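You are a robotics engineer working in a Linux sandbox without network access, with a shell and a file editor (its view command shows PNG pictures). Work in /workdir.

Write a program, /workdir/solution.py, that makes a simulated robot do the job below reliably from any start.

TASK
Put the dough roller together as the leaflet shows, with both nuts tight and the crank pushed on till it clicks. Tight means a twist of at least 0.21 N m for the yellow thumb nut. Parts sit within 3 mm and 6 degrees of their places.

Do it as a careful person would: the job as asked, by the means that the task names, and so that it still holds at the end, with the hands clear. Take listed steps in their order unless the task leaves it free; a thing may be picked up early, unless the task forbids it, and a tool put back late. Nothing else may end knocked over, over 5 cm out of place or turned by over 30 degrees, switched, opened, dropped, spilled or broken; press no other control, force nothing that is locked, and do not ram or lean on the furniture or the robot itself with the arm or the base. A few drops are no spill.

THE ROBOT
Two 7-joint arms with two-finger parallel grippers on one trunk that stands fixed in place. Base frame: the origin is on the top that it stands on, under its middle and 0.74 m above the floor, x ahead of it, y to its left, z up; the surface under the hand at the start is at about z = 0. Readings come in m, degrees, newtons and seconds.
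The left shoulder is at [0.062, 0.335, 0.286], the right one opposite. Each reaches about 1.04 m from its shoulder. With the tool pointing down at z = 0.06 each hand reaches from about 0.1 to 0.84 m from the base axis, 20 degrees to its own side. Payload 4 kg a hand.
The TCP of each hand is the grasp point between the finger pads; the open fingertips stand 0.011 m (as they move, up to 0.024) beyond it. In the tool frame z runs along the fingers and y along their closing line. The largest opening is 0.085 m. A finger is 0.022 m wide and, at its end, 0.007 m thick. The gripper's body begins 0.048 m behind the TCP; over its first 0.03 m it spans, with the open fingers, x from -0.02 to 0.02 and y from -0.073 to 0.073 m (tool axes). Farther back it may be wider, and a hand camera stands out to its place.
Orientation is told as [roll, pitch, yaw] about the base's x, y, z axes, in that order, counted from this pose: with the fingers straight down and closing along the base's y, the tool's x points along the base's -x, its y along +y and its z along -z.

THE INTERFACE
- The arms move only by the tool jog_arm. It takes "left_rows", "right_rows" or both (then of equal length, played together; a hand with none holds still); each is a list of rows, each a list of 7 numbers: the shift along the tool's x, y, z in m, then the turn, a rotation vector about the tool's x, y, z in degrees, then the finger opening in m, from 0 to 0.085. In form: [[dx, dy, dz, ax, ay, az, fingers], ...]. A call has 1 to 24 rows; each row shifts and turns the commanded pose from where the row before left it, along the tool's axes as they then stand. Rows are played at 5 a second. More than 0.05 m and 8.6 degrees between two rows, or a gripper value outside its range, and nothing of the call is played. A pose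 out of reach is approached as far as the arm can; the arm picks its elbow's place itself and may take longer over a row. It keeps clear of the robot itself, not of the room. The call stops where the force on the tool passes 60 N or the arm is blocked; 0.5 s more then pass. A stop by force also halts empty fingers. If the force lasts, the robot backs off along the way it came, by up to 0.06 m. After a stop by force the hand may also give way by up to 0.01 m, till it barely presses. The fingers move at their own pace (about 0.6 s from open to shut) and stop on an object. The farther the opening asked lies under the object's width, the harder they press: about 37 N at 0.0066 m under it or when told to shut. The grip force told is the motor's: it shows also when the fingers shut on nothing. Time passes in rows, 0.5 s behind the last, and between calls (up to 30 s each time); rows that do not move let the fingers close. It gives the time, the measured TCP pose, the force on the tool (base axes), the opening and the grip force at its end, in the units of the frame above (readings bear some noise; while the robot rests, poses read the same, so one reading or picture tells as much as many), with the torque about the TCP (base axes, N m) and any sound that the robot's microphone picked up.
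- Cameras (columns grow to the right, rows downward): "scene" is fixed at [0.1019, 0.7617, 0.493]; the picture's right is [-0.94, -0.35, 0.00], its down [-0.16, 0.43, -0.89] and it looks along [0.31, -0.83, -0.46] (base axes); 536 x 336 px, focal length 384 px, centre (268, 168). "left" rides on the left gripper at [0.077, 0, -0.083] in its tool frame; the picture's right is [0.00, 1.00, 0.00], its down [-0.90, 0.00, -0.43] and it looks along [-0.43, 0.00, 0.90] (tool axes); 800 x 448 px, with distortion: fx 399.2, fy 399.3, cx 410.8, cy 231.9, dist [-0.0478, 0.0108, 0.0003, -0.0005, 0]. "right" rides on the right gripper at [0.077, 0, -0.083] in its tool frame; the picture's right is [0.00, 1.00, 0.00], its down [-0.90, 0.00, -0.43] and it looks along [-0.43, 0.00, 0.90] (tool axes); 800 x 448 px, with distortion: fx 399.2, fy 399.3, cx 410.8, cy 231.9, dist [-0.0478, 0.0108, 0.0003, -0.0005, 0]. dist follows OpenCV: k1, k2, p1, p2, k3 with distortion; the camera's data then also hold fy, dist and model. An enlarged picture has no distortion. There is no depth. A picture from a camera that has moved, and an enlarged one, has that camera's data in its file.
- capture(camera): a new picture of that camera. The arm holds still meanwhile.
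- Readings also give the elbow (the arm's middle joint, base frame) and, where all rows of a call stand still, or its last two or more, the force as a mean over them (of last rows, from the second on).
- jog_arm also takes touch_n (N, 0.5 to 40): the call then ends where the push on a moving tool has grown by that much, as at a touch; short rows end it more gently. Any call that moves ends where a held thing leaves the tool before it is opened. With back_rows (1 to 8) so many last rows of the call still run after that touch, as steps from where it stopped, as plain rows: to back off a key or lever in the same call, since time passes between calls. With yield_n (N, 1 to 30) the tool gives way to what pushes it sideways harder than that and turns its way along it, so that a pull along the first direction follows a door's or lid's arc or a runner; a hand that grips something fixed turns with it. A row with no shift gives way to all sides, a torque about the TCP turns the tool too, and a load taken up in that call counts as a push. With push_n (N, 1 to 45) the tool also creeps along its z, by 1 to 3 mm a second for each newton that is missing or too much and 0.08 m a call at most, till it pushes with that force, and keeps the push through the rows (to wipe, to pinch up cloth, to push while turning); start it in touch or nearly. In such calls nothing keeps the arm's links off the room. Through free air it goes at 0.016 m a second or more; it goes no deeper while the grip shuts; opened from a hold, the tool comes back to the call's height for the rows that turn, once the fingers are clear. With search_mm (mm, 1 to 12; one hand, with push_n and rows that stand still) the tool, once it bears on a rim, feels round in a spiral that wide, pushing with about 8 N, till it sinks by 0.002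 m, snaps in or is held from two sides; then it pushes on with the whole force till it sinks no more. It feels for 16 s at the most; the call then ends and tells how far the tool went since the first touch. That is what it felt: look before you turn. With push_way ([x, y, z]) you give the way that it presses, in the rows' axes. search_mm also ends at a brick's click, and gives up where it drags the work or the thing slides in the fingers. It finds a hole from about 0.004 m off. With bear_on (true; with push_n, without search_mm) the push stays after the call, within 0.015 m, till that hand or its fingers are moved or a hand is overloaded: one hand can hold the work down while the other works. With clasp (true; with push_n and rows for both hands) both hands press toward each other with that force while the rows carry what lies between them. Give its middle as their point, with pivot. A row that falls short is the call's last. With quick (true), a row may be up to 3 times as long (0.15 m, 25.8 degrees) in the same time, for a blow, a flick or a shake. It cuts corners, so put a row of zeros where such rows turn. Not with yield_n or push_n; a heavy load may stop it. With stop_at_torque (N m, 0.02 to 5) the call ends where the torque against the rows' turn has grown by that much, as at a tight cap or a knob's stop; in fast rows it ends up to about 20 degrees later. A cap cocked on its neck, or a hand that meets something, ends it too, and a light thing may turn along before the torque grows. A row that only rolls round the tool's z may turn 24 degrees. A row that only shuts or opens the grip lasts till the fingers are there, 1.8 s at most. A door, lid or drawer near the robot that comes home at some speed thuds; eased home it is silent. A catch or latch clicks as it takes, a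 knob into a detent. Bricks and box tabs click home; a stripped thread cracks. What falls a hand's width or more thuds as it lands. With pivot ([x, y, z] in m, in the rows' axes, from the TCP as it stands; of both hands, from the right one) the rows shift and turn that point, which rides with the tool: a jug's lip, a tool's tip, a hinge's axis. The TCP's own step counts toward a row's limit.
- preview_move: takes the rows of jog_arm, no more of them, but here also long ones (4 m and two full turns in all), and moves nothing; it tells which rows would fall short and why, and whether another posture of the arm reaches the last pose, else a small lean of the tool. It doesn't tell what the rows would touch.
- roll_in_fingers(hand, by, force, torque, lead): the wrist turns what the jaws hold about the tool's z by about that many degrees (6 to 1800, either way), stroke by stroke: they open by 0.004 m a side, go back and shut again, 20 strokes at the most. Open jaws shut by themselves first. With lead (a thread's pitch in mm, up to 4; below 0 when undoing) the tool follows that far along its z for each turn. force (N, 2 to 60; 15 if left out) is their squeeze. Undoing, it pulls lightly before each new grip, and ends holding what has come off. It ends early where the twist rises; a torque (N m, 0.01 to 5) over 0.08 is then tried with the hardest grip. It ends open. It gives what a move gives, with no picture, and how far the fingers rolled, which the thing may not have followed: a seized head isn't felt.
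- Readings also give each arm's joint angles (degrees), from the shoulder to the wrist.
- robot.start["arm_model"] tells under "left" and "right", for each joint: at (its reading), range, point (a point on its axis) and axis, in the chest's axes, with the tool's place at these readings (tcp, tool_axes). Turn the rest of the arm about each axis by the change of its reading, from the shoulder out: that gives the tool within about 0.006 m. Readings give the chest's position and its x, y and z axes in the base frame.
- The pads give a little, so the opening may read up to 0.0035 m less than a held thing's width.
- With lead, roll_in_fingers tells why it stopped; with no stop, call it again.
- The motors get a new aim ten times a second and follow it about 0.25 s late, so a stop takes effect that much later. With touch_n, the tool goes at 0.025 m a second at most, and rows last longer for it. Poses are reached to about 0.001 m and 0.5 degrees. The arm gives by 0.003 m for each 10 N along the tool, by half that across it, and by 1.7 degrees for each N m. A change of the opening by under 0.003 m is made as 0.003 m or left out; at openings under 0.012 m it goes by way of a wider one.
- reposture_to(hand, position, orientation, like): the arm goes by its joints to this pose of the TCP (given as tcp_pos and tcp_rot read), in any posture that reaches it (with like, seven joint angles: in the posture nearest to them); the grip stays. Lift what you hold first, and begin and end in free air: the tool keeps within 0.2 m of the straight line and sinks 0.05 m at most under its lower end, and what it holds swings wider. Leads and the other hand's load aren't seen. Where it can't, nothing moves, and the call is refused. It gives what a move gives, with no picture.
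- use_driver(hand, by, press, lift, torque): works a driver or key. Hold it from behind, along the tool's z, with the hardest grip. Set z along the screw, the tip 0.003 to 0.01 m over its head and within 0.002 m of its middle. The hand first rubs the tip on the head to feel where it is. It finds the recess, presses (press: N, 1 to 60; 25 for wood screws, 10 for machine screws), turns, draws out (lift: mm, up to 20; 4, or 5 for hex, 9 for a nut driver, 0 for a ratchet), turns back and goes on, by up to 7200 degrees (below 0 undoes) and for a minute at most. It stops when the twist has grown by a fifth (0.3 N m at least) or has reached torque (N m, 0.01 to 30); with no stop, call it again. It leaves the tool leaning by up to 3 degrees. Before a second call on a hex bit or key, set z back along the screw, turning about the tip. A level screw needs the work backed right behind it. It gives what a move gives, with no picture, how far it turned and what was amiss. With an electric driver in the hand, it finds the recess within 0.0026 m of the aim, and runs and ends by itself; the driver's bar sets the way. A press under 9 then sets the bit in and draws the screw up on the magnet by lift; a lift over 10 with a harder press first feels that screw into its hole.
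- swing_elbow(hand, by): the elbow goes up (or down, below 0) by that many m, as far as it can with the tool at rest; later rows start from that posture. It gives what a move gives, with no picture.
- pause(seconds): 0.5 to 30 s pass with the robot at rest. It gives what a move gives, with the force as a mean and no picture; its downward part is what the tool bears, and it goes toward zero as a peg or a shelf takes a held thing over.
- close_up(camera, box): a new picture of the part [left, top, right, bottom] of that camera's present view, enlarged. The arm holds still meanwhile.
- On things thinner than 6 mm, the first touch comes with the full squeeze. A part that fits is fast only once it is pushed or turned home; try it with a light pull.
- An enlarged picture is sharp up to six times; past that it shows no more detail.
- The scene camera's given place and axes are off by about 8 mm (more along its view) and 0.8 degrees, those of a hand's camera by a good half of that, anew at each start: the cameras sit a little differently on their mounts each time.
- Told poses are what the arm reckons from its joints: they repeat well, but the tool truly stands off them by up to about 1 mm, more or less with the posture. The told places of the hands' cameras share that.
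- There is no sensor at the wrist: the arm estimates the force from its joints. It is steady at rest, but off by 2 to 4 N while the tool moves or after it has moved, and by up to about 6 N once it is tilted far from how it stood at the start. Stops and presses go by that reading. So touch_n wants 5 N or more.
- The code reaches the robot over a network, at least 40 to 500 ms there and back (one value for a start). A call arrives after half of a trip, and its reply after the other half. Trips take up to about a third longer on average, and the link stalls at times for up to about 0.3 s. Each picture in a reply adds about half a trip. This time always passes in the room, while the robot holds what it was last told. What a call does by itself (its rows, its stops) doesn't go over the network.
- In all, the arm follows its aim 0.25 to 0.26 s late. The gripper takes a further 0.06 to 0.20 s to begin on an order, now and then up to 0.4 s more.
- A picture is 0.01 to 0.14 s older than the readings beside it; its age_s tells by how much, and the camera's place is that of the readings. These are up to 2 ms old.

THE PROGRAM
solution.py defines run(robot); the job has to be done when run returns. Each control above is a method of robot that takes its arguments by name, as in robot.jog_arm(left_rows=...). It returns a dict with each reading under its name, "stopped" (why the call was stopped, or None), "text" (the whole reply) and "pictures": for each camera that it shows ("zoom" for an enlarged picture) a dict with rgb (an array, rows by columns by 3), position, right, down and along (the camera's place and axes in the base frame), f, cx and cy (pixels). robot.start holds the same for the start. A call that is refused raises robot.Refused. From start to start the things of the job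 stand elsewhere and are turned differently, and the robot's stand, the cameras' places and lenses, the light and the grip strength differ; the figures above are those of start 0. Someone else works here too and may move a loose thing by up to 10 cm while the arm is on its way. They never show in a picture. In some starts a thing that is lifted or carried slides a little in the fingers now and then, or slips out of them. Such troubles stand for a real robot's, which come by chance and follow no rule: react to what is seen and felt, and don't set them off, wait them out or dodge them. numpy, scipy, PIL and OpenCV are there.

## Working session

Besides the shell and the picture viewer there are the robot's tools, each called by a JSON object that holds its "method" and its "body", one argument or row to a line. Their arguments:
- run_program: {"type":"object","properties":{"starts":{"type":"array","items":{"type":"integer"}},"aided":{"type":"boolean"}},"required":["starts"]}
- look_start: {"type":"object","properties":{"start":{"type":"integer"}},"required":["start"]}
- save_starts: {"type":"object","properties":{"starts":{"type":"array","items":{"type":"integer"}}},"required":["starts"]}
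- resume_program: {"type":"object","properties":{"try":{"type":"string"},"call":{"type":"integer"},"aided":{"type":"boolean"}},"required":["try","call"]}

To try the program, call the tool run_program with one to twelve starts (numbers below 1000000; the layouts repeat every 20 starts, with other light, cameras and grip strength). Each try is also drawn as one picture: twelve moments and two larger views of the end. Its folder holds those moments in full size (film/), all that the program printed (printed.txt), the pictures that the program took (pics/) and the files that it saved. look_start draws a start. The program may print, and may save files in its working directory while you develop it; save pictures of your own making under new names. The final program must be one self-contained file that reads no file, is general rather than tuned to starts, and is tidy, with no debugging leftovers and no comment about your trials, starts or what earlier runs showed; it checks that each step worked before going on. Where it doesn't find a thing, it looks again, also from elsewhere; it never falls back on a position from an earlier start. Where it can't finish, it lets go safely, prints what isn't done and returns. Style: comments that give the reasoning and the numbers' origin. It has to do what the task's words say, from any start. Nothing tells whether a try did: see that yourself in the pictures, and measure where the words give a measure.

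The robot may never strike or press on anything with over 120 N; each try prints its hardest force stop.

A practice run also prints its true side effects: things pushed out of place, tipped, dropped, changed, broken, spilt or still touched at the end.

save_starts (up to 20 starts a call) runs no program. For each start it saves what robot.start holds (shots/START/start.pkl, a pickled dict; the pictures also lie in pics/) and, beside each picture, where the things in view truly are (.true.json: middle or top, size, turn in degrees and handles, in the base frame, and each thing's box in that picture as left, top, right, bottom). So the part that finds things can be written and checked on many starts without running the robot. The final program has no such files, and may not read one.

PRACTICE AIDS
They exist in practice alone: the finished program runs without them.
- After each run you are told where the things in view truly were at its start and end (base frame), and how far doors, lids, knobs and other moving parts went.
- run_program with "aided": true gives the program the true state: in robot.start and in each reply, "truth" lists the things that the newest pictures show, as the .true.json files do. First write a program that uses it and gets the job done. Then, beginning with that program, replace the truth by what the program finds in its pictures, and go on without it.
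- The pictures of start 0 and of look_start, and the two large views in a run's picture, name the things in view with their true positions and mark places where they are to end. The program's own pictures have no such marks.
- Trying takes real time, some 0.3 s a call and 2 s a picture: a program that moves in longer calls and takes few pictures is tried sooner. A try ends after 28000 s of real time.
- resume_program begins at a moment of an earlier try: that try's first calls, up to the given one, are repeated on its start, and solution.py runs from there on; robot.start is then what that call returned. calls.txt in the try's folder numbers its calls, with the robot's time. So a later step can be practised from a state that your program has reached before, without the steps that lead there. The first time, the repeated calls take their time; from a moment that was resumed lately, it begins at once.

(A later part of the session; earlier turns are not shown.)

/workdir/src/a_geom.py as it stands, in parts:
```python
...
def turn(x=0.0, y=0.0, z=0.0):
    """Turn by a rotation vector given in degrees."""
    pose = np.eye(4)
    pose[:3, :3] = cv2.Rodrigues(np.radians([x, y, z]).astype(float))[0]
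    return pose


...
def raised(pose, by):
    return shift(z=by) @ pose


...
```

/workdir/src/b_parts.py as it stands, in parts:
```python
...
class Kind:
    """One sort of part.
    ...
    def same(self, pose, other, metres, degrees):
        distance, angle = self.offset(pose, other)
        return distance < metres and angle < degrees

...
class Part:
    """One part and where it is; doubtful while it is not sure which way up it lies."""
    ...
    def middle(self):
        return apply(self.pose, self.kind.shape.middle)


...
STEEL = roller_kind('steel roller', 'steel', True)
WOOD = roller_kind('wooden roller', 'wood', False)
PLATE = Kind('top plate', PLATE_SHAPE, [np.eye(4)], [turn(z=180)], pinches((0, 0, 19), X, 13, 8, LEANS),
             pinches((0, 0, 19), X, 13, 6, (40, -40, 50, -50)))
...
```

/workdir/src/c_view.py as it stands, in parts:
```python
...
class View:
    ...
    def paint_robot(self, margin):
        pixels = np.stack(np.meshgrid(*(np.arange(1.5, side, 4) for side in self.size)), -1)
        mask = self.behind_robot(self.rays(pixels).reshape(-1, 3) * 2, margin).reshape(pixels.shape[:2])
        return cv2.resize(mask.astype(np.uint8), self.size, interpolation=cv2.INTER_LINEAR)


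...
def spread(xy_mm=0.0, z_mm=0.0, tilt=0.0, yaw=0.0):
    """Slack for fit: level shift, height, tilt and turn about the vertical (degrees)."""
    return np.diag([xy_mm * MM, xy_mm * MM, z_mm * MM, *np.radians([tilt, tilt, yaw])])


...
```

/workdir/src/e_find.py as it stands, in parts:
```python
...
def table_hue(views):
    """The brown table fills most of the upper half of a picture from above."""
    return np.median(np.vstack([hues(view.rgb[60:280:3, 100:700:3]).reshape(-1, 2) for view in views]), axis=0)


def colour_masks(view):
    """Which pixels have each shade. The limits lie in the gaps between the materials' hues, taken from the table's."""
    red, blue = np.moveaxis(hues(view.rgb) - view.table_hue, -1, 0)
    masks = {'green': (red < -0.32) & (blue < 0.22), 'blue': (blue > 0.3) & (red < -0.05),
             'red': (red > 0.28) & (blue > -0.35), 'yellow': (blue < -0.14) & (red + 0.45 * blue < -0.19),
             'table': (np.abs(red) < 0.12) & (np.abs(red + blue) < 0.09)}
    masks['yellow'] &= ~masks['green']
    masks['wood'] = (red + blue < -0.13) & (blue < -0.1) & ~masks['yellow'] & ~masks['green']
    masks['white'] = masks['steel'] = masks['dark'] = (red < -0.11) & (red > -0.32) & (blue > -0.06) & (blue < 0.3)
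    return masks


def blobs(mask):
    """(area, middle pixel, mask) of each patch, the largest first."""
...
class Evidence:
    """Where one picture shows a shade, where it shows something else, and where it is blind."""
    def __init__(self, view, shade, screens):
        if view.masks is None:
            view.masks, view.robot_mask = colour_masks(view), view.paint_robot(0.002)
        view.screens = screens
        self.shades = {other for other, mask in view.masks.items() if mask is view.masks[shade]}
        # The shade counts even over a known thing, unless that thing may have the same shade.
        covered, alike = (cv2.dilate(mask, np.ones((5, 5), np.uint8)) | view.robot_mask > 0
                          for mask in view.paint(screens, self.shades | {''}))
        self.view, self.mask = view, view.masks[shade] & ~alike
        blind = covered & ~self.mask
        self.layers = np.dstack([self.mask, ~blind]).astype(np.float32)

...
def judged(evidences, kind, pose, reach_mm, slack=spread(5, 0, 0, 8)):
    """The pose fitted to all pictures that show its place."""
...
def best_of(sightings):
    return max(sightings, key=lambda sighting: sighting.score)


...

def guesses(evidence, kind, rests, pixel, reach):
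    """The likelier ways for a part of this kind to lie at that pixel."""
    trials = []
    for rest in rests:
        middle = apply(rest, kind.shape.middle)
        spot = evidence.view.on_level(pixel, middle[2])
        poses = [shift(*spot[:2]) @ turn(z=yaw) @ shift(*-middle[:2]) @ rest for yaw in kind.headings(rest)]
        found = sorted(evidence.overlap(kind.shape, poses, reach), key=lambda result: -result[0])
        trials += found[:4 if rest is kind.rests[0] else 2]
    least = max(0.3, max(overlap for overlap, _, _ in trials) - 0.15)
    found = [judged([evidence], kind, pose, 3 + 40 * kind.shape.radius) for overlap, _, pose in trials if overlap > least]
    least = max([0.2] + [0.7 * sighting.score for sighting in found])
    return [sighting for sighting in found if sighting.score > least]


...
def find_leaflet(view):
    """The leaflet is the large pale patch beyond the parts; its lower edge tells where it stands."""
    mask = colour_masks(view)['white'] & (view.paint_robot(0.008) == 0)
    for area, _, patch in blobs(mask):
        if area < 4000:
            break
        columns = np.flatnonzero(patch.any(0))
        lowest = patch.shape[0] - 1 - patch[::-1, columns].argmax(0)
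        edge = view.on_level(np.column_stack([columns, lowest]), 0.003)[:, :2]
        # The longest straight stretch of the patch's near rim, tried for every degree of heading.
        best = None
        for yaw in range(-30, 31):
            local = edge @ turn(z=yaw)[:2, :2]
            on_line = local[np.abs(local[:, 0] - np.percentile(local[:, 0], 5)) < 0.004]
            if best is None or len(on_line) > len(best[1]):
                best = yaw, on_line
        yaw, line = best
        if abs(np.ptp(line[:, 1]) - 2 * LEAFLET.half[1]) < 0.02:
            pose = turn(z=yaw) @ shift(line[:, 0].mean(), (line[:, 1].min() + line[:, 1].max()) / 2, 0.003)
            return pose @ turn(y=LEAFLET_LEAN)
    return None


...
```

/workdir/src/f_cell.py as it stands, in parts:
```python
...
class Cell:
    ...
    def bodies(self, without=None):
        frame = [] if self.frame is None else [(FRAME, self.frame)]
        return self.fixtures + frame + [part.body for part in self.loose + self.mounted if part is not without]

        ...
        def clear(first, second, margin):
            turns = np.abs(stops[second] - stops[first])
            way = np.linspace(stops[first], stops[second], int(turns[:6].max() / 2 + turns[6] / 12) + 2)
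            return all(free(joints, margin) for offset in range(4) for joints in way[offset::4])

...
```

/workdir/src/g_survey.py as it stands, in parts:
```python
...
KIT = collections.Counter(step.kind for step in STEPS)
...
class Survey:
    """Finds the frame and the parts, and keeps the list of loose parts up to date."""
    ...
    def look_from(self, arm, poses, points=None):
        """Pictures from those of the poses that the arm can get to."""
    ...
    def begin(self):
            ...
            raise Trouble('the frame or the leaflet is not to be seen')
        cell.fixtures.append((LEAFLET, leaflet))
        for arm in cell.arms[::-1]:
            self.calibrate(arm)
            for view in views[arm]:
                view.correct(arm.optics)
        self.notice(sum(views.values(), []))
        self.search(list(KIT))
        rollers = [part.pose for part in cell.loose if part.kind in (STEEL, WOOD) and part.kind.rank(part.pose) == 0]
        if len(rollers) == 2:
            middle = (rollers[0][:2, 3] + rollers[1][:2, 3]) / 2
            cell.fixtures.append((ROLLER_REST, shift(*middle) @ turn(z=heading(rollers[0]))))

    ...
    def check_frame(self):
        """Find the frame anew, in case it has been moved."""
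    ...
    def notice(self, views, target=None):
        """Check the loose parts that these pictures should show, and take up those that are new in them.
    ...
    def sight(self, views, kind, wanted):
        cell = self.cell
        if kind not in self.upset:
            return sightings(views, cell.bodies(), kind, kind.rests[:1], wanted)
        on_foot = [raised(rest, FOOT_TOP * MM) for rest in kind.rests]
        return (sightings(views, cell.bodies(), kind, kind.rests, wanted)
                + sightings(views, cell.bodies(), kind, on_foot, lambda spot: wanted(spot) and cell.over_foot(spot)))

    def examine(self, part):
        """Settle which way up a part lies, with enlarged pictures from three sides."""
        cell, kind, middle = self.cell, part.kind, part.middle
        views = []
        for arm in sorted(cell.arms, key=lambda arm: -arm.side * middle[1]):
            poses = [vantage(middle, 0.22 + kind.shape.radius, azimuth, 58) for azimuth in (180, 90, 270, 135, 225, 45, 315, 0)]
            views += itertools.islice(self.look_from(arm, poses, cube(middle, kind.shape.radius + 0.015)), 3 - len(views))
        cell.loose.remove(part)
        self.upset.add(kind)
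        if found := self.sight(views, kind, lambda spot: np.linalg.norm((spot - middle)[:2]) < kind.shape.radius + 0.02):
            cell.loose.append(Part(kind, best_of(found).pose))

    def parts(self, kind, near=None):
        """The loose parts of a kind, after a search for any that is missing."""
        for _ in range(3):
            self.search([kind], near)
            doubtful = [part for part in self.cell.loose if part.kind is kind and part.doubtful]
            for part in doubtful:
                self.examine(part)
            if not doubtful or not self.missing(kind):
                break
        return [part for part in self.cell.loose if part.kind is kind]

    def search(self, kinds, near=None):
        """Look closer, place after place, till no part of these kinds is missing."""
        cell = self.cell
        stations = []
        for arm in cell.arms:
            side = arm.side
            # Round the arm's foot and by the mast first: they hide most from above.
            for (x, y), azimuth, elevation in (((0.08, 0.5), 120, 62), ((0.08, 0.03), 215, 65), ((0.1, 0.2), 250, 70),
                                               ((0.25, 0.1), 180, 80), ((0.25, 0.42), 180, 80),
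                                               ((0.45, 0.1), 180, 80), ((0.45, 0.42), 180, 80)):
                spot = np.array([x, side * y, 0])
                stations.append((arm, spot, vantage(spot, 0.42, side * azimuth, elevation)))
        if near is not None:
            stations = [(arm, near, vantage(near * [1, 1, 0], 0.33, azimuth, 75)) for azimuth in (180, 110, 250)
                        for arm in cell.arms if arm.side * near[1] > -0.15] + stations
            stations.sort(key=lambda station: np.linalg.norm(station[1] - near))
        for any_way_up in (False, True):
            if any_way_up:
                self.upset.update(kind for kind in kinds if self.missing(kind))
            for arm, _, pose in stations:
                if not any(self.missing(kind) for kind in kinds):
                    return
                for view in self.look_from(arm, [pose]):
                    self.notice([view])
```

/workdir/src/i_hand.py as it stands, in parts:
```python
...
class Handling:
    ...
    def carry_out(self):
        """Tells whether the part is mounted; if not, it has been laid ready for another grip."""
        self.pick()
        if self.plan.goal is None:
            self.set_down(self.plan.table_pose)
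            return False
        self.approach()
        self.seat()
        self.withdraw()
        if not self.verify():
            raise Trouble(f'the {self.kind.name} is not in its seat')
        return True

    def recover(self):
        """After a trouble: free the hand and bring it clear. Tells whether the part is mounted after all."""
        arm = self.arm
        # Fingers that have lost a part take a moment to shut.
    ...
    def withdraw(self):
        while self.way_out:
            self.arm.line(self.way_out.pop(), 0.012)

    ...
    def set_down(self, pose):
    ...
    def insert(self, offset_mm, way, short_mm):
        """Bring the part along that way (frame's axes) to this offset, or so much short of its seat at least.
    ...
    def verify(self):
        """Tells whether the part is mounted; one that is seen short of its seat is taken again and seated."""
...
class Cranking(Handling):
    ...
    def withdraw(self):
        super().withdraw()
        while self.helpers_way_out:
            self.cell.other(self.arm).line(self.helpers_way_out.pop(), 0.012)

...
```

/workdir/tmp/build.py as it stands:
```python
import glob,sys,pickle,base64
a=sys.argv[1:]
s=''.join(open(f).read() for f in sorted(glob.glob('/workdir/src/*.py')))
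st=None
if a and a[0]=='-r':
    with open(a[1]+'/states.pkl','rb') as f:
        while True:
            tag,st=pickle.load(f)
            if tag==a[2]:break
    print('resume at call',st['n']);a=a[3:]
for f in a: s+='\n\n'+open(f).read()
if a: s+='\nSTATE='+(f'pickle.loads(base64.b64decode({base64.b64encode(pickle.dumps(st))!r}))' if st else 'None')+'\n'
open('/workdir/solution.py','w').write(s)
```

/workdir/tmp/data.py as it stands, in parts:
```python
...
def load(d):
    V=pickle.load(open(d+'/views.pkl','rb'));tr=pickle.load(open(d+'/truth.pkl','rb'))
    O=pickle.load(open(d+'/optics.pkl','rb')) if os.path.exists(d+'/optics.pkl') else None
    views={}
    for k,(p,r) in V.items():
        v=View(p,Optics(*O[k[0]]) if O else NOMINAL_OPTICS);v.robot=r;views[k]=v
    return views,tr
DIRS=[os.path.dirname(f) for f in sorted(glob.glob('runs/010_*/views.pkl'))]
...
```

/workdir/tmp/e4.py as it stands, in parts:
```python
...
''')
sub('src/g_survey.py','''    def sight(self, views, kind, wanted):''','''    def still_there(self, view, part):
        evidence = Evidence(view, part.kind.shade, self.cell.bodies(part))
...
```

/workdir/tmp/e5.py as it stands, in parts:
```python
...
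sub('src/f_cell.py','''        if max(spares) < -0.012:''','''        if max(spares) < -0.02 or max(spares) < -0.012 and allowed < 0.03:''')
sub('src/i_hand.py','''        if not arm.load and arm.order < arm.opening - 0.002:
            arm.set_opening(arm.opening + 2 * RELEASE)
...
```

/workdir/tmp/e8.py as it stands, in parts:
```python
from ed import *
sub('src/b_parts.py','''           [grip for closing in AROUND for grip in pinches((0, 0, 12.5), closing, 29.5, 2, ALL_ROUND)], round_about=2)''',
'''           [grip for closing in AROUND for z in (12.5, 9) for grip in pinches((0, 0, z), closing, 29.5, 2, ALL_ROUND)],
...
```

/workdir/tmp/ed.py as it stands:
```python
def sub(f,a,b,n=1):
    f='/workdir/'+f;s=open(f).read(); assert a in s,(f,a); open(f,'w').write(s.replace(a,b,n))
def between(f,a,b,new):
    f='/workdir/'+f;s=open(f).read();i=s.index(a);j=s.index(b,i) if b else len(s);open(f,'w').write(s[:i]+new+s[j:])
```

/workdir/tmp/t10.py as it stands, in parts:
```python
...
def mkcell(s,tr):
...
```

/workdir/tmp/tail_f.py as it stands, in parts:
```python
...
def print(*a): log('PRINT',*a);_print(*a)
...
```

```bash
cd /workdir && python3 - <<'E'
import sys;sys.path.insert(0,'tmp')
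from ed import *
sub('src/e_find.py','''def colour_masks(view):''','''NEUTRAL = {'white', 'steel', 'dark'}


def colour_masks(view):''')
sub('src/e_find.py','''    masks['white'] = masks['steel'] = masks['dark'] = (red < -0.11) & (red > -0.32) & (blue > -0.06) & (blue < 0.3)
''','''    masks['steel'] = masks['dark'] = (red < -0.11) & (red > -0.32) & (blue > -0.06) & (blue < 0.3)
    # Even in shadow, white is brighter than 0.7 of the table; the dark handles are not.
    brightness = view.rgb[..., 1]
    masks['white'] = masks['steel'] & (brightness > 0.7 * np.median(np.append(brightness[masks['table']], 0)))
''')
sub('src/e_find.py',"{other for other, mask in view.masks.items() if mask is view.masks[shade]}","NEUTRAL if shade in NEUTRAL else {shade}")
sub('src/e_find.py',"colour_masks(view)['white'] & (view.paint_robot(0.008)","colour_masks(view)['steel'] & (view.paint_robot(0.008)")
sub('src/e_find.py','''def guesses(evidence''','''def slanted(evidences, sighting):
    """A fallen roller may lie higher or aslant, across its stand: the best sighting of that sort, if clearly better."""
    slack = spread(6, 8, 0, 8)
    slack[3:, 3] = sighting.pose[:3, 0] * np.radians(6)
    best = best_of(judged(evidences, sighting.kind, raised(sighting.pose, by) @ turn(x=slant), 8, slack)
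                   for by in (0, 0.012) for slant in (0, 8, -8, 16, -16))
    return best if best.sharpness > sighting.sharpness + 0.05 and best.score > sighting.score else sighting


def guesses(evidence''')
between('src/g_survey.py','''        if found := self.sight(views, kind, lambda''','''    def parts(self''','''        if found := self.sight(views, kind, lambda spot: np.linalg.norm((spot - middle)[:2]) < kind.shape.radius + 0.02):
            best = best_of(found)
            if kind in ROLLERS:
                best = slanted([Evidence(view, kind.shade, cell.bodies()) for view in views], best)
            cell.loose.append(Part(kind, best.pose))

''')
between('src/g_survey.py','''        for any_way_up in (False, True):''',None,'''        for afresh in (False, True):
            if afresh and any(map(self.missing, kinds)):
                # It may lie another way up, or have been taken for something else: so all is surveyed anew.
                self.upset.update(filter(self.missing, kinds))
                cell.loose.clear()
                kinds = list(KIT)
            for arm, _, pose in stations:
                if not any(map(self.missing, kinds)):
                    return
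                for view in self.look_from(arm, [pose]):
                    self.notice([view])
''')
sub('src/b_parts.py',"PLATE = Kind(","ROLLERS = (STEEL, WOOD)\nPLATE = Kind(")
for f in ('g_survey','h_plan'): sub(f'src/{f}.py','in (STEEL, WOOD)','in ROLLERS',9)
sub('src/i_hand.py','''        self.withdraw()
        if arm.load:
            self.set_down(self.part.pose)
        if not self.brought:
            return False
        self.survey.check_frame()
        return self.part not in self.cell.loose and self.verify()
''','''        self.withdraw()
        if self.brought:
            self.survey.check_frame()
        if arm.load:
            self.set_down(self.part.pose)
        return self.brought and self.part not in self.cell.loose and self.verify()
''')
E
grep -n "STEEL, WOOD" src/*.py; cat tmp/t10.py | head -40; ls tmp/t2*.py; head -12 tmp/t2[0-7].py | cut -c1-150 | head -90
```

```text
src/b_parts.py:202:ROLLERS = (STEEL, WOOD)
# planner feasibility on the 20 true layouts
from data import *
from lay import truth
class R:
    Refused=Exception
def mkcell(s,tr):
    r=R();r.start=pickle.load(open(f'shots/{s}/start.pkl','rb'));c=Cell(r)
    T={t['name']:t for t in tr};F=T['dough roller frame']['centre'];c.frame=shift(*F[:2])
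    c.set_table(np.array([[-.08,F[1]-.65],[F[0]+.42,F[1]+.64]]))
    L=T['leaflet'];c.fixtures.append((LEAFLET,shift(*L['centre'][:2])@turn(z=L['yaw']+90)@shift(-.096,0,.003)@turn(y=LEAFLET_LEAN)))
    c.loose=[Part(KIND[t['name']],truepose(t)) for t in tr if t['name'] in KIND]
    ro=[p.pose for p in c.loose if p.kind in(STEEL,WOOD)]
    c.fixtures.append((ROLLER_REST,shift(*(ro[0][:2,3]+ro[1][:2,3])/2)@turn(z=heading(ro[0]))))
    return c
def fulltruth(s):
    for d in DIRS:
        if int(d.split('start')[1])%20==s: return pickle.load(open(d+'/truth.pkl','rb'))
    return truth(s)
if __name__=='__main__':
  for s in map(int,sys.argv[1:]) if len(sys.argv)>1 else range(20):
    c=mkcell(s,fulltruth(s));out=[];t0=time.time()
    for st in STEPS:
        parts=[p for p in c.loose if p.kind is st.kind];o=st.kind.name[:2]+':'
        try:
          while parts:
            p=Planner(c,st,collections.Counter()).best(parts);t=p.take
            if p.goal is None:
                o+=f'[{t.part.middle[:2].round(2)}{t.arm.name[0]}{t.cost:.1f}/t{tilt_of(t.part.pose@t.grip.pose):.0f}>{p.table_pose[:2,3].round(2)}]';t.part.pose=p.table_pose;continue
            T=c.frame@p.goal@t.grip.pose
            o+=f'{t.arm.name[0]}{p.cost:.0f}'+(f'/d{p.slide*1000:.0f}' if st.kind is STEEL else '');c.loose.remove(t.part);break
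        except Trouble:
            o+=f'NONE{parts[0].middle[:2].round(2)}';c.loose.remove(parts[0])
        out.append(o)
        c.mounted.append(Part(st.kind,c.frame@st.goals[0]))
    print(s,' '.join(out),round(time.time()-t0))
tmp/t2.py
tmp/t20.py
tmp/t21.py
tmp/t22.py
tmp/t23.py
tmp/t24.py
tmp/t25.py
tmp/t26.py
tmp/t27.py
==> tmp/t20.py <==
from t10 import *
for s in range(20):
    c=mkcell(s,fulltruth(s))
    c.loose=[p for p in c.loose if p.kind is CRANK]
    c.mounted=[Part(st.kind,c.frame@st.goals[0]) for st in STEPS[:-1]]
    pl=Planner(c,STEPS[-1],collections.Counter());o=[]
    for arm in c.arms:
        for gi,g in enumerate(CRANK.grips):
            r=[(round(rotvec(goal)[1]),round(f[0],1)) for goal in STEPS[-1].goals if (f:=pl.rate_goal(arm,g,goal))]
            t=pl.take(arm,c.loose[0],c.loose[0].pose,g)
            if r and (s<2 or t): o.append(f'{arm.name[0]}{gi} take {t and round(t.cost,1)} best {min(r,key=lambda x:x[1])} rng {r[0][0]}..{r[-1][0]}')
    t0=time.time()

==> tmp/t21.py <==
from t10 import *
for s in (1,6,11):
    c=mkcell(s,fulltruth(s));c.loose=[]
    c.mounted=[Part(st.kind,c.frame@st.goals[0]) for st in STEPS[:-1]]
    pl=Planner(c,STEPS[-1],collections.Counter())
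    for arm in c.arms:
        for gi,g in enumerate(CRANK.grips):
            o=[]
            for a in range(-170,180,10):
                T=c.frame@at(SLOT_X,COLLAR_FACE,LOWER_AXIS)@turn(y=a)@g.pose
                gp=pl.gap(arm,T,g.width+.008,c.bodies())
                if gp>-.012:o.append(f'{a}:{gp*1000:.0f}')

==> tmp/t22.py <==
from st import *
c=loadcell('runs/020_start100','s3');a=c.arms[1]
put(a,P([474,-200.5,156.2],[0,-6.4,-89.8]),.0435)
parts=[p for p in c.loose if p.kind is RED and p.middle[1]>0]
pl=Planner(c,STEPS[3],collections.Counter());p=pl.best(parts);print(p.take.arm.name,p.cost)
T=raised(p.take.part.pose@p.take.grip.pose,HOVER);print(a.joints,a.solve(T))
_w=c.way_gap
def w(arm,poses):
    r=_w(arm,poses);print(np.round(r,3),[None if (j:=arm.solve(x)) is None else j.round().tolist() for x in poses]);return r
c.way_gap=w
try:c.travel(a,T)
except Exception as e:print(e)

==> tmp/t23.py <==
from st import *
import time
c=loadcell('runs/020_start100','s4')
for p in c.loose: print(p.kind.name,p.middle*1000,p.kind.rank(p.pose))
parts=[p for p in c.loose if p.kind is RED]
for k in range(4):
    t0=time.time();p=Planner(c,STEPS[4],collections.Counter()).best(parts);t=p.take
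    print(t.part.kind.name,t.arm.name,round(p.cost,1),round(t.cost,1),t.clearance,tilt_of(t.part.pose@t.grip.pose),(t.part.pose@t.grip.pose)[:3,3],p.g
    if p.goal is not None:break
    t.part.pose=p.table_pose

==> tmp/t24.py <==
from st import *
c=loadcell('runs/020_start100','s4')
part=[p for p in c.loose if p.kind is RED][0]
c.loose=[part];a=c.arms[1]
pl=Planner(c,STEPS[4],collections.Counter())
for rest in RED.rests[:2]:
  for yaw in (0,90,180,270):
    pose=shift(.35,-.33)@turn(z=yaw)@rest;o=[]
    for g in RED.spare_grips[:48]:
        T=pose@g.pose
        if T[2,2]<-.4:
            h=placed(T,hand_balls(23));t=pl.take(a,part,pose,g)

==> tmp/t25.py <==
from st import *
c=loadcell('runs/020_start100','s4');a=c.arms[1]
Arm.LOWEST=np.full(7,-400);Arm.HIGHEST=np.full(7,400)
print(a.shoulder,a.lengths,c.robot.start['arm_model']['right']['range'])
for x in (.35,.45):
 for yaw in (90,180):
  for lean in (-45,-15,0,15,45):
    T=shift(x,-.33,.04)@turn(z=yaw)@turn(y=lean)@TOOL_DOWN
    print(x,yaw,lean,round(T[2,0],2),a.solve(T).round())

==> tmp/t26.py <==
# Monte Carlo: fallen parts
from t10 import *
rng=np.random.default_rng(int(sys.argv[1]))
def settle(kind,pose):
    r=kind.rank(pose);rest=kind.rests[r]
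    tw=min(kind.twins,key=lambda t:np.linalg.norm(((pose@t)[2]-rest[2])[:3]))
    up=(pose@tw)[:3,:3]@rest[2,:3];ax=np.cross(up,Z);a=angle_between(up,Z)
    if a<.1:return pose
    m=shift(*apply(pose,kind.shape.middle));return standing(kind.shape,m@turn(*ax/np.linalg.norm(ax)*a)@inv(m)@pose)
for k in range(int(sys.argv[2])):
```

```bash
cd /workdir && cat tmp/data.py | head -30; grep -l "notice" tmp/t*.py; head -30 tmp/t14.py
```

```text
from dev import *
import time
KIND={'white bearing block':WHITE,'red bearing block':RED,'blue bearing block':BLUE,'steel roller':STEEL,'wooden roller':WOOD,'top plate':PLATE,'feed table':FEED,'crank':CRANK,'yellow thumb nut':NUT}
def truepose(t):
    k=KIND[t['name']];c=np.array(t['centre'])
    R=turn(z=t['yaw']+(0 if k in(STEEL,WOOD,CRANK) else 90))@k.rests[0]
    T=shift(*(c-R[:3,:3]@k.shape.middle));T[:3,:3]=R[:3,:3]
    T[2,3]=.0335 if k in(STEEL,WOOD) else k.rests[0][2,3]
    return T
def load(d):
    V=pickle.load(open(d+'/views.pkl','rb'));tr=pickle.load(open(d+'/truth.pkl','rb'))
    O=pickle.load(open(d+'/optics.pkl','rb')) if os.path.exists(d+'/optics.pkl') else None
    views={}
    for k,(p,r) in V.items():
        v=View(p,Optics(*O[k[0]]) if O else NOMINAL_OPTICS);v.robot=r;views[k]=v
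    return views,tr
DIRS=[os.path.dirname(f) for f in sorted(glob.glob('runs/010_*/views.pkl'))]
if __name__=='__main__':
  for d in DIRS:
    if os.path.exists(d+'/optics.pkl'):os.remove(d+'/optics.pkl')
    views,tr=load(d);F=[np.array(t['centre']) for t in tr if 'frame' in t['name']][0]*[1,1,0];O={}
    for h in('left','right'):
        t0=time.time()
        V=[v for k,v in views.items() if k[0]==h and k[1][0]=='c']
        P=[fit([v],FRAME,shift(*F),spread(10,8,1,1),16) for v in V]
        o,pl,res=calibrate(V,FRAME,[p for p,q in P]);O[h]=tuple(o)
        print(d[-2:],h,'q',np.round([q for p,q in P],2),'mount',(o.mount[:3,3]*1000).round(1),rotvec(o.mount).round(2),round(o.focal,4),'place',((pl[:3,3]-F)*1000).round(1),rotvec(pl).round(2),res.round(1),round(time.time()-t0,1))
    pickle.dump(O,open(d+'/optics.pkl','wb'))
tmp/t32.py
tmp/t33.py
from show import *
def make(post=148,stud=167.5,brk=87.4,peg=93.5,foot=12,sy=75.5,sx=20.1,slot=13.6,outer=29.7,th=7,sill=47.5,studx=21.6,fx=80,fy=92,pegx=-60.4,pegy=40.2):
    solids = [box((-fx, fx), (-fy, fy), (0, foot), 1.5, 'green')]
    for side in (1, -1):
        po, br = (side * (sy - th), side * (sy + th)), (side * (pegy - 6), side * (pegy + 6))
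        solids += [box((sx - outer, sx + outer), po, (10, sill), 1.2, 'green'),
                   box((sx - outer, sx - slot), po, (45, post), 1.2, 'green'),
                   box((sx + slot, sx + outer), po, (45, post), 1.2, 'green'),
                   lathe(2, (sx-side*studx,side*sy, 0), [(post, 4), (stud - 2.6, 4), (stud, 2.85)], 'steel'),
                   box((-70.3, -52.4), br, (10, brk), 1.2, 'green'),
                   box((-70.3, -22.2), br, (brk - 12, brk), 1.2, 'green'),
                   lathe(2, (pegx, side * pegy, 0), [(brk, 4), (peg - 2.1, 4), (peg, 2.4)], 'steel')]
    return Shape(solids)
import inspect
dims={k:v.default for k,v in inspect.signature(make).parameters.items()}
from data import load,DIRS
G=[]
for d in DIRS[:3]:
    views,tr=load(d);F=[np.array(t['centre']) for t in tr if 'frame' in t['name']][0]*[1,1,0]
    G+=[[[v],shift(*F),spread(3,3,.3,.3)] for k,v in views.items() if k[1] in('c0','c1','c4') and k[0]=='left']
for d in('runs/011_start0','runs/011_start8'):
    G+=[[[mkview(r)],r['bodies'][0][1],spread(2,2,.3,.3)] for r in records(d) if r['tag']=='frame'][1:12:2]
print(len(G))
D=dimfit(make,dims,G,['post','stud','brk','peg','foot','sx','slot','outer','th','sill','studx','sy','pegx','pegy','fx'],reaches=(4,3,2.5))
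print(np.array([g[1][2,3] for g in G])*1000)
```

```bash
cd /workdir && cat > tmp/t34.py <<'E'
# first survey on the 20 saved layouts
from t10 import *
for d in DIRS[int(sys.argv[1])::2]:
    s=int(d.split('start')[1]);views,tr=load(d);c=mkcell(s%20,tr);true=c.loose;c.loose=[];c.fixtures.pop()
    V=[]
    for h in('left','right'):
        vs=[v for k,v in views.items() if k[0]==h and k[1][0]!='c'];hue=table_hue(vs)
        for v in vs:v.table_hue=hue
        V+=vs
    Survey(c).notice(V);o=[]
    for t in true:
        if not any(p.kind is t.kind and t.kind.same(p.pose,t.pose,.006,10) for p in c.loose):o.append(('miss',t.kind.name,t.middle[:2]))
    for p in c.loose:
        if not any(p.kind is t.kind and t.kind.same(p.pose,t.pose,.006,10) for t in true):o.append(('false',p.kind.name,p.middle[:2]))
    print(s,len(V),o)
E
(python3 tmp/t34.py 0 > tmp/o1 2>&1 & python3 tmp/t34.py 1 > tmp/o2 2>&1; wait); cat tmp/o1 tmp/o2 | cut -c1-220
```

```text
23 11 []
27 11 []
34 11 []
37 11 []
41 11 []
25 11 []
31 11 []
36 11 []
39 11 []
```

```bash
cd /workdir && python3 tmp/build.py tmp/spy.py tmp/tail_f.py && python3 -c "import solution"
```

```text
(no output)
```

{"method": "run_program", "body": {
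  "starts": [107,109,110,111],
  "aided": true
}}

```text
start 107: the program ran to its end; ended at 1550 s after 602 calls; force stops 0; side effects: none; picture: runs/023_start107/film.png
truly, at the start (base frame, m): white bearing block middle [0.381, 0.163, 0.013], turned 21.0 degrees; white bearing block middle [0.134, 0.09, 0.013], turned 21.0 degrees; red bearing block middle [0.444, 0.295, 0.021], turned 96.0 degrees; red bearing block middle [0.063, 0.103, 0.021], turned 117.0 degrees; blue bearing block middle [0.063, 0.228, 0.015], turned -173.0 degrees; blue bearing block middle [0.122, -0.027, 0.015], turned -107.0 degrees; steel roller middle [0.257, 0.346, 0.034], turned -21.0 degrees; wooden roller middle [0.337, 0.331, 0.034], turned -21.0 degrees; top plate middle [0.278, -0.203, 0.015], turned 83.0 degrees; feed table middle [0.241, -0.055, 0.013], turned 178.0 degrees; crank middle [0.425, -0.248, 0.012], turned -17.0 degrees; yellow thumb nut middle [-0.009, -0.214, 0.009], turned -163.0 degrees; yellow thumb nut middle [0.138, -0.226, 0.009], turned 79.0 degrees; leaflet middle [0.597, 0.058, 0.133], turned -92.0 degrees; roller rest middle [0.3, 0.346, 0.018], turned -111.0 degrees; dough roller frame middle [0.265, 0.11, 0.084], turned -90.0 degrees
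truly, at the end (base frame, m): white bearing block middle [0.286, 0.035, 0.063], turned -90.0 degrees; white bearing block middle [0.285, 0.186, 0.063], turned -90.0 degrees; red bearing block middle [0.285, 0.186, 0.098], turned 90.0 degrees; red bearing block middle [0.285, 0.035, 0.098], turned 90.0 degrees; blue bearing block middle [0.285, 0.035, 0.134], turned -90.0 degrees; steel roller middle [0.285, 0.095, 0.076], turned -180.0 degrees; wooden roller middle [0.285, 0.111, 0.119], turned 3.0 degrees; top plate middle [0.285, 0.109, 0.164], turned 90.0 degrees; feed table middle [0.223, 0.109, 0.103], turned -89.0 degrees; crank middle [0.285, -0.029, 0.051], turned 179.0 degrees; yellow thumb nut middle [0.306, 0.035, 0.166], turned 176.0 degrees; yellow thumb nut middle [0.264, 0.185, 0.166], turned 51.0 degrees; roller rest middle [0.3, 0.346, 0.018], turned -111.0 degrees
Trouble: the white block lies otherwise than it seemed.
Trouble: the steel roller lies otherwise than it seemed.
The dough roller is put together.

start 109: the program ran to its end; ended at 2120 s after 783 calls; force stops 1, the hardest at 78 N; side effects: none; picture: runs/023_start109/film.png
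truly, at the start (base frame, m): white bearing block middle [0.405, 0.372, 0.013], turned -10.0 degrees; white bearing block middle [0.212, -0.052, 0.013], turned -116.0 degrees; red bearing block middle [0.168, 0.391, 0.021], turned 138.0 degrees; red bearing block middle [0.3, 0.011, 0.021], turned -112.0 degrees; blue bearing block middle [0.421, 0.171, 0.015], turned 139.0 degrees; blue bearing block middle [0.088, -0.123, 0.015], turned 177.0 degrees; steel roller middle [0.246, 0.447, 0.034], turned -1.0 degrees; wooden roller middle [0.326, 0.461, 0.034], turned -1.0 degrees; top plate middle [0.288, -0.114, 0.015], turned -88.0 degrees; feed table middle [0.407, 0.006, 0.013], turned 95.0 degrees; crank middle [0.452, -0.198, 0.012], turned -6.0 degrees; yellow thumb nut middle [0.223, -0.142, 0.009], turned -179.0 degrees; yellow thumb nut middle [0.417, 0.109, 0.009], turned 118.0 degrees; roller rest middle [0.286, 0.461, 0.018], turned -91.0 degrees; leaflet middle [0.565, 0.156, 0.133], turned -92.0 degrees; dough roller frame middle [0.265, 0.16, 0.084], turned -90.0 degrees
truly, at the end (base frame, m): white bearing block middle [0.285, 0.085, 0.063], turned 90.0 degrees; red bearing block middle [0.286, 0.085, 0.098], turned 91.0 degrees; blue bearing block middle [0.285, 0.085, 0.134], turned 90.0 degrees; steel roller middle [0.285, 0.146, 0.076], turned -180.0 degrees; wooden roller middle [0.285, 0.16, 0.119], turned 177.0 degrees; top plate middle [0.286, 0.16, 0.165], turned -90.0 degrees; feed table middle [0.223, 0.161, 0.103], turned -90.0 degrees; crank middle [0.284, 0.022, 0.051], turned 180.0 degrees; yellow thumb nut middle [0.306, 0.085, 0.166], turned 162.0 degrees; yellow thumb nut middle [0.263, 0.235, 0.166], turned 110.0 degrees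; roller rest middle [0.285, 0.461, 0.018], turned -91.0 degrees
Trouble: the blue block is not between the fingers as meant.
Trouble: reposture_to was refused: it found no way there; nothing moved.
Trouble: reposture_to was refused: it found no way there; nothing moved.
Trouble: reposture_to was refused: it found no way there; nothing moved.
Trouble: reposture_to was refused: it found no way there; nothing moved.
Trouble: the thumb nut lies otherwise than it seemed.
Trouble: the feed table lies otherwise than it seemed.
Trouble: the feed table lies otherwise than it seemed.
The dough roller is put together.

start 110: the program ran to its end; ended at 1556 s after 702 calls; force stops 0; side effects: none; picture: runs/023_start110/film.png
truly, at the start (base frame, m): white bearing block middle [0.301, 0.326, 0.013], turned -163.0 degrees; white bearing block middle [0.452, 0.164, 0.013], turned -41.0 degrees; red bearing block middle [0.18, 0.398, 0.021], turned -21.0 degrees; red bearing block middle [0.288, -0.169, 0.021], turned -37.0 degrees; blue bearing block middle [0.207, 0.336, 0.015], turned 91.0 degrees; blue bearing block middle [0.526, -0.161, 0.015], turned 23.0 degrees; steel roller middle [0.404, 0.432, 0.034], turned -7.0 degrees; wooden roller middle [0.485, 0.437, 0.034], turned -7.0 degrees; top plate middle [0.269, -0.029, 0.015], turned 12.0 degrees; feed table middle [0.441, -0.066, 0.013], turned -79.0 degrees; crank middle [0.376, -0.223, 0.012], turned -4.0 degrees; yellow thumb nut middle [0.147, -0.178, 0.009], turned 121.0 degrees; yellow thumb nut middle [0.426, -0.335, 0.009], turned -63.0 degrees; leaflet middle [0.62, 0.107, 0.133], turned -85.0 degrees; dough roller frame middle [0.315, 0.16, 0.084], turned -90.0 degrees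; roller rest middle [0.445, 0.442, 0.018], turned -97.0 degrees
truly, at the end (base frame, m): white bearing block middle [0.335, 0.085, 0.063], turned 89.0 degrees; red bearing block middle [0.335, 0.084, 0.098], turned -90.0 degrees; blue bearing block middle [0.334, 0.084, 0.134], turned 89.0 degrees; steel roller middle [0.335, 0.144, 0.076], turned 1.0 degrees; top plate middle [0.335, 0.16, 0.165], turned 90.0 degrees; feed table middle [0.441, -0.066, 0.013], turned -79.0 degrees; crank middle [0.376, -0.223, 0.012], turned -4.0 degrees; yellow thumb nut middle [0.376, -0.466, 0.015], turned 69.0 degrees; yellow thumb nut middle [0.314, 0.234, 0.166], turned -77.0 degrees; roller rest middle [0.445, 0.442, 0.018], turned -97.0 degrees
Trouble: the left arm stopped on its way: stopped (left hand): the held thing left the tool; the commanded pose is now the measured one.
Trouble: the white block stuck on its way in.
Trouble: the white block stuck on its way in.
Trouble: the white block stuck on its way in.
Trouble: the thumb nut lies otherwise than it seemed.
Trouble: the nut does not come down on the plate.
Stopped: no hand can take the thumb nut as it lies. Not mounted: thumb nut, feed table, crank

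start 111: the program ran to its end; ended at 1520 s after 641 calls; force stops 0; side effects: none; picture: runs/023_start111/film.png
truly, at the start (base frame, m): white bearing block middle [0.08, 0.226, 0.013], turned 62.0 degrees; white bearing block middle [0.447, -0.004, 0.013], turned -111.0 degrees; red bearing block middle [0.244, 0.189, 0.021], turned 158.0 degrees; red bearing block middle [0.181, -0.289, 0.021], turned 166.0 degrees; blue bearing block middle [0.089, 0.047, 0.015], turned 64.0 degrees; blue bearing block middle [0.039, -0.195, 0.015], turned -164.0 degrees; steel roller middle [0.325, 0.196, 0.034], turned 2.0 degrees; wooden roller middle [0.404, 0.213, 0.034], turned 2.0 degrees; top plate middle [0.317, -0.358, 0.015], turned -93.0 degrees; feed table middle [0.426, -0.204, 0.013], turned -88.0 degrees; crank middle [0.464, -0.454, 0.012], turned -36.0 degrees; yellow thumb nut middle [0.394, -0.304, 0.009], turned -88.0 degrees; leaflet middle [0.591, -0.096, 0.133], turned -90.0 degrees; roller rest middle [0.364, 0.212, 0.018], turned -88.0 degrees; dough roller frame middle [0.265, -0.09, 0.084], turned -90.0 degrees
truly, at the end (base frame, m): white bearing block middle [0.285, -0.166, 0.063], turned 89.0 degrees; white bearing block middle [0.285, -0.015, 0.063], turned -90.0 degrees; red bearing block middle [0.285, -0.015, 0.098], turned 90.0 degrees; red bearing block middle [0.284, -0.166, 0.098], turned -90.0 degrees; blue bearing block middle [0.284, -0.166, 0.134], turned 90.0 degrees; steel roller middle [0.285, -0.105, 0.076], turned 180.0 degrees; wooden roller middle [0.285, -0.091, 0.119], turned 176.0 degrees; top plate middle [0.285, -0.092, 0.165], turned -91.0 degrees; feed table middle [0.222, -0.09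, 0.103], turned -91.0 degrees; crank middle [0.284, -0.23, 0.051], turned 179.0 degrees; yellow thumb nut middle [0.306, -0.166, 0.166], turned -78.0 degrees; yellow thumb nut middle [0.264, -0.016, 0.166], turned -110.0 degrees
Trouble: the white block stuck on its way in.
Trouble: the blue block lies otherwise than it seemed.
The dough roller is put together.
```

```bash
cd /workdir && tmp/lg runs/023_start109 190 | awk '/STEP 6/{f=1} /STEP 8/{f=0} f' | grep -v -e '  fit ' -e ' fit ' -e VIEW -e 'TRUTH dough' | grep -n -B3 -A1 -E "PRINT|passed its|PLAN|EXAMINE" | cut -c1-215 | head -70
```

```text
1-STEP 6 blue block
2:PLAN blue block left 1.6 [419.91 171.15 14.55] rank 0 tilt 10 slide 0.01 0.4s
3- #254 t584 jog l 2 [217.9 277.7 276.7] [-0.1 -24.4 -60.1] F [0.8 0.1 0.3] w 43.1 0.0 
--
14- #270 t620 rep l [433.8 191.6 522.2] [-37.2 32.1 108. ] F [2.7 -0.6 -0.8] w 23.2 42.0 
15- #271 t623 rep l [393.3 206.2 337.7] [-4.4 18.6 148.3] F [-0.3 0.4 1.1] w 0.0 33.5 {'stopped': 'stopped (left hand): the held thing left the tool; the commanded pose is now the measured one'
16- #272 t626 rep l [286.6 233.4 217. ] [0.4 -9.8 179.9] F [2.4 1. 0.9] w 0.0 33.6 
17:PRINT Trouble: the blue block is not between the fingers as meant.
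18- #275 t631 jog l 2 [287.1 233.2 217.2] [0. -10. 179.9] F [0.9 0.5 0.5] w 8.1 0.0 
--
32- #297 t684 rep l [475.4 474.7 148.7] [0.1 -6.4 180. ] F [1.1 -0.1 0.7] w 8.1 0.1 
33- #300 t692 rep l [430.3 429.6 149.3] [-0.1 -6.5 90.1] F [1. 0.8 0.6] w 8.1 0.2 
34- #303 t704 rep l [430.6 518.3 149.3] [0. -6.3 -90. ] F [-0.5 -1. 0.4] w 8.1 0.0 
35:EXAMINE blue block [430.47 475.29 14.55] -> blue block [429.08 474.45 14.55] 3 -94
36:PLAN blue block left 2.0 [84.56 -123.81 14.55] rank 0 tilt 0 slide 0.01 0.1s
37- #306 t710 jog l 2 [430.7 518.4 149.4] [0. -6.3 -90. ] F [-0.5 -1. 0.4] w 44.0 0.0 
--
61-INSPECT blue block (([-0.03, 0.54, 0.5 ]), ([0.01, -0.02, -0.25])) frame [263.73 159.22] -0.2
62-SNAP s7 339
63-STEP 7 blue block
64:PLAN blue block left 25.5 [429.08 474.45 14.55] rank 3 tilt 45 slide 0.0 table 2.3s
65- #340 t777 jog l 2 [243.5 306.2 248.5] [0. -24.5 -60.2] F [1.8 0.9 2.2] w 43.7 0.1 
--
74- #354 t806 rep l [610.6 439.3 475.7] [53.6 13.9 -109.3] F [0.1 0.2 -0.4] w 23.2 41.6 
75- #355 t808 rep l [531. 382.6 709.3] [85.6 30.9 -91.9] F [0.8 -0.9 1.3] w 23.2 42.2 
76-REFUSED reposture_to it found no way there; nothing moved
77:PRINT Trouble: reposture_to was refused: it found no way there; nothing moved.
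78- #358 t814 rep l [596.6 465.2 395.8] [43.9 3.2 -112.4] F [1. -0.3 0.7] w 23.2 42.2 
--
83- #365 t828 jog l 2 [431.5 489.6 29.3] [0.3 -45.3 -94.3] F [0.9 -0.1 0.9] w 31.6 0.2 
84- #366 t830 jog l 6 [430. 490.2 96.3] [0.3 -44.5 -93.8] F [2. 0.1 -1.7] w 31.6 0.0 
85- notice 0.2s ['blue :0.72', 'feed :0.42', 'thumb:0.79', 'blue :0.85'] 
86:PLAN blue block left 25.5 [429.64 473.73 14.55] rank 3 tilt 45 slide 0.0 table 2.3s
87- #369 t837 jog l 2 [430. 490.2 96.3] [-0.1 -44.2 -93.5] F [1. -0.3 -1. ] w 43.7 0.1 
--
108- #398 t901 rep l [503.8 475.3 152.9] [0.1 -6.6 179.9] F [0.5 0.4 -0.1] w 31.6 0.1 
109- #401 t910 rep l [459.5 430.5 153. ] [0.1 -6.5 90.1] F [0. 0.4 -0.5] w 31.6 0.0 
110- #404 t921 rep l [459.7 519.4 152.9] [-0.3 -6.5 -90. ] F [0. -0.5 0.3] w 31.6 0.2 
111:EXAMINE blue block [459.07 476.5 18. ] -> blue block [459.33 477.05 18. ] 1 61
112- TRUTH blue bearing block [0.46, 0.477, 0.018] 151.0 90
113- TRUTH blue bearing block [0.285, 0.235, 0.134] -90.0 0
114:PLAN blue block left 9.1 [459.33 477.05 18. ] rank 1 tilt 45 slide 0.0 table 2.4s
115- #407 t929 jog l 2 [459.7 519.4 153. ] [-0.3 -6.5 -90. ] F [0. -0.4 0.4] w 43.7 0.0 
--
124- #421 t958 rep l [522.1 311.7 639.2] [-29.5 70.3 152.1] F [0.6 -0.6 0.5] w 23.2 41.8 
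125- #422 t960 rep l [581.5 97.8 474. ] [-45.9 54.3 107. ] F [0.8 -0.5 0.7] w 23.2 42.0 
126-REFUSED reposture_to it found no way there; nothing moved
127:PRINT Trouble: reposture_to was refused: it found no way there; nothing moved.
128- #425 t966 rep l [580.5 319.1 411.8] [-20.2 45.8 162.7] F [1.7 -1.2 1.6] w 23.2 41.6 
--
133- #432 t982 jog l 2 [470. 494.2 32.8] [-0.9 -43.1 -119.3] F [0.2 -0.1 0.2] w 31.6 0.0 
134- #433 t984 jog l 6 [469.5 492.7 102.7] [-0.8 -42.9 -119.4] F [1.6 0.6 -2.5] w 31.6 0.0 
135- notice 0.2s ['blue :0.72', 'feed :0.44', 'thumb:0.76', 'blue :0.91'] shifted [('feed table', ([5.76, 1.52, 0. ]))]
136:PLAN blue block left 9.2 [460.28 478.01 18. ] rank 1 tilt 45 slide 0.0 table 2.5s
137- #436 t992 jog l 2 [469.4 493.2 102.4] [-0.8 -43. -119.4] F [1.8 0.6 -2. ] w 43.7 0.0 
--
146- #450 t1019 rep l [520.9 317.6 636.1] [-30. 69.3 152.6] F [2.3 -0.4 -0.9] w 23.2 42.1 
147- #451 t1022 rep l [582.2 106.4 475.5] [-46. 53.8 107.7] F [2.3 -1.6 0.3] w 23.2 41.9 
148-REFUSED reposture_to it found no way there; nothing moved
149:PRINT Trouble: reposture_to was refused: it found no way there; nothing moved.
150- #454 t1029 rep l [575.6 320.7 408.3] [-19.8 44.1 162.8] F [-0.8 -0.7 0.3] w 23.2 41.9 
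--
155- #461 t1045 jog l 2 [471.4 496.8 39.1] [-0.2 -45.4 -120.7] F [1.7 -0.5 1.1] w 31.6 0.1 
156- #462 t1047 jog l 6 [470.8 496.7 106.5] [-1.1 -45.4 -120. ] F [0.5 -0.8 -1.2] w 31.6 0.1 
157- notice 0.2s ['blue :0.75', 'feed :0.47', 'thumb:0.76', 'blue :0.89'] 
158:PLAN blue block left 9.9 [459.96 478.3 18. ] rank 1 tilt 30 slide 0.0 table 1.5s
159- #465 t1054 jog l 2 [470.7 496.4 105.8] [-1.1 -45.5 -120. ] F [0.9 -0.5 -1.2] w 43.7 0.0 
--
168- #479 t1082 rep l [530. 277.9 679.6] [-49.3 75.8 127.4] F [0.9 -1.8 -0.7] w 23.2 41.8 
169- #480 t1084 rep l [574.3 65.5 495.3] [-51.2 57. 97.1] F [2. 0.4 1.6] w 23.2 41.6 
```

```bash
cd /workdir && tmp/lg runs/023_start109 120 | grep -E '^ #(26[0-9]|27[0-2]|35[0-9]|36[0-2]|41[5-9]|42[0-6]) ' | grep -v -e capture | cut -c1-75; tmp/lg runs/023_start109 400 | grep -B4 -A3 'passed its' | cut -c1-260
```

```text
 #261 t602 jog l 1 [416.9 168. 83. ] [0.3 -10.1 48.8] F [1.2 0.3 -0.3] w 43
 #262 t605 jog l 10 {'touch_n': 10} [417.4 169.1 37.3] [0.3 -10.1 48.3] F [
 #265 t610 jog l 2 [417.4 169.1 37.7] [0.2 -10.1 48.3] F [0.1 0.8 1.3] w 23
 #266 t612 jog l 7 [418.1 169.4 118.2] [-0.4 -10. 48.5] F [-0.4 0.6 -1.8] w
 #269 t618 rep l [470.7 159.7 314.8] [-26. 1.4 84. ] F [-0.1 -0.6 -0.2] w 2
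 #270 t620 rep l [433.8 191.6 522.2] [-37.2 32.1 108. ] F [2.7 -0.6 -0.8] w
 #271 t623 rep l [393.3 206.2 337.7] [-4.4 18.6 148.3] F [-0.3 0.4 1.1] w 0
 #272 t626 rep l [286.6 233.4 217. ] [0.4 -9.8 179.9] F [2.4 1. 0.9] w 0.0 
 #350 t797 jog l 7 [430.5 489.8 111.1] [-0.1 -44.8 -94. ] F [1.3 0.3 -0.8] 
 #353 t803 rep l [559.9 483.8 254.6] [29.6 -14.8 -110.4] F [-0.5 0.2 -1.2] 
 #354 t806 rep l [610.6 439.3 475.7] [53.6 13.9 -109.3] F [0.1 0.2 -0.4] w 
 #355 t808 rep l [531. 382.6 709.3] [85.6 30.9 -91.9] F [0.8 -0.9 1.3] w 23
 #358 t814 rep l [596.6 465.2 395.8] [43.9 3.2 -112.4] F [1. -0.3 0.7] w 23
 #359 t816 rep l [449.8 510.4 168.6] [8.5 -40.4 -99.9] F [1.9 -0.7 -0.7] w 
 #360 t818 rep l [431.9 490.3 100.8] [0.1 -48.4 -94. ] F [2.1 0.2 1.3] w 23
 #415 t945 jog l 2 [467.9 491. 33.8] [-0.2 -45. -119.3] F [1. 0.9 -0.1] w 2
 #416 t948 jog l 7 [466.5 491.3 113.5] [-0.3 -44.9 -119.3] F [1.7 0.6 -1.5]
 #419 t953 rep l [537.3 480.9 228.6] [0.4 -5. -138.9] F [-0.2 1.3 -0.5] w 2
 #420 t956 rep l [583. 421.5 420.6] [-2.5 34.7 -161.4] F [-1.6 0.2 -1. ] w 
 #421 t958 rep l [522.1 311.7 639.2] [-29.5 70.3 152.1] F [0.6 -0.6 0.5] w 
 #422 t960 rep l [581.5 97.8 474. ] [-45.9 54.3 107. ] F [0.8 -0.5 0.7] w 2
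 #425 t966 rep l [580.5 319.1 411.8] [-20.2 45.8 162.7] F [1.7 -1.2 1.6] w 
 #426 t968 rep l [474.8 441.8 353.4] [-4.9 26.2 -158.5] F [-0.3 0.1 0.5] w 
```

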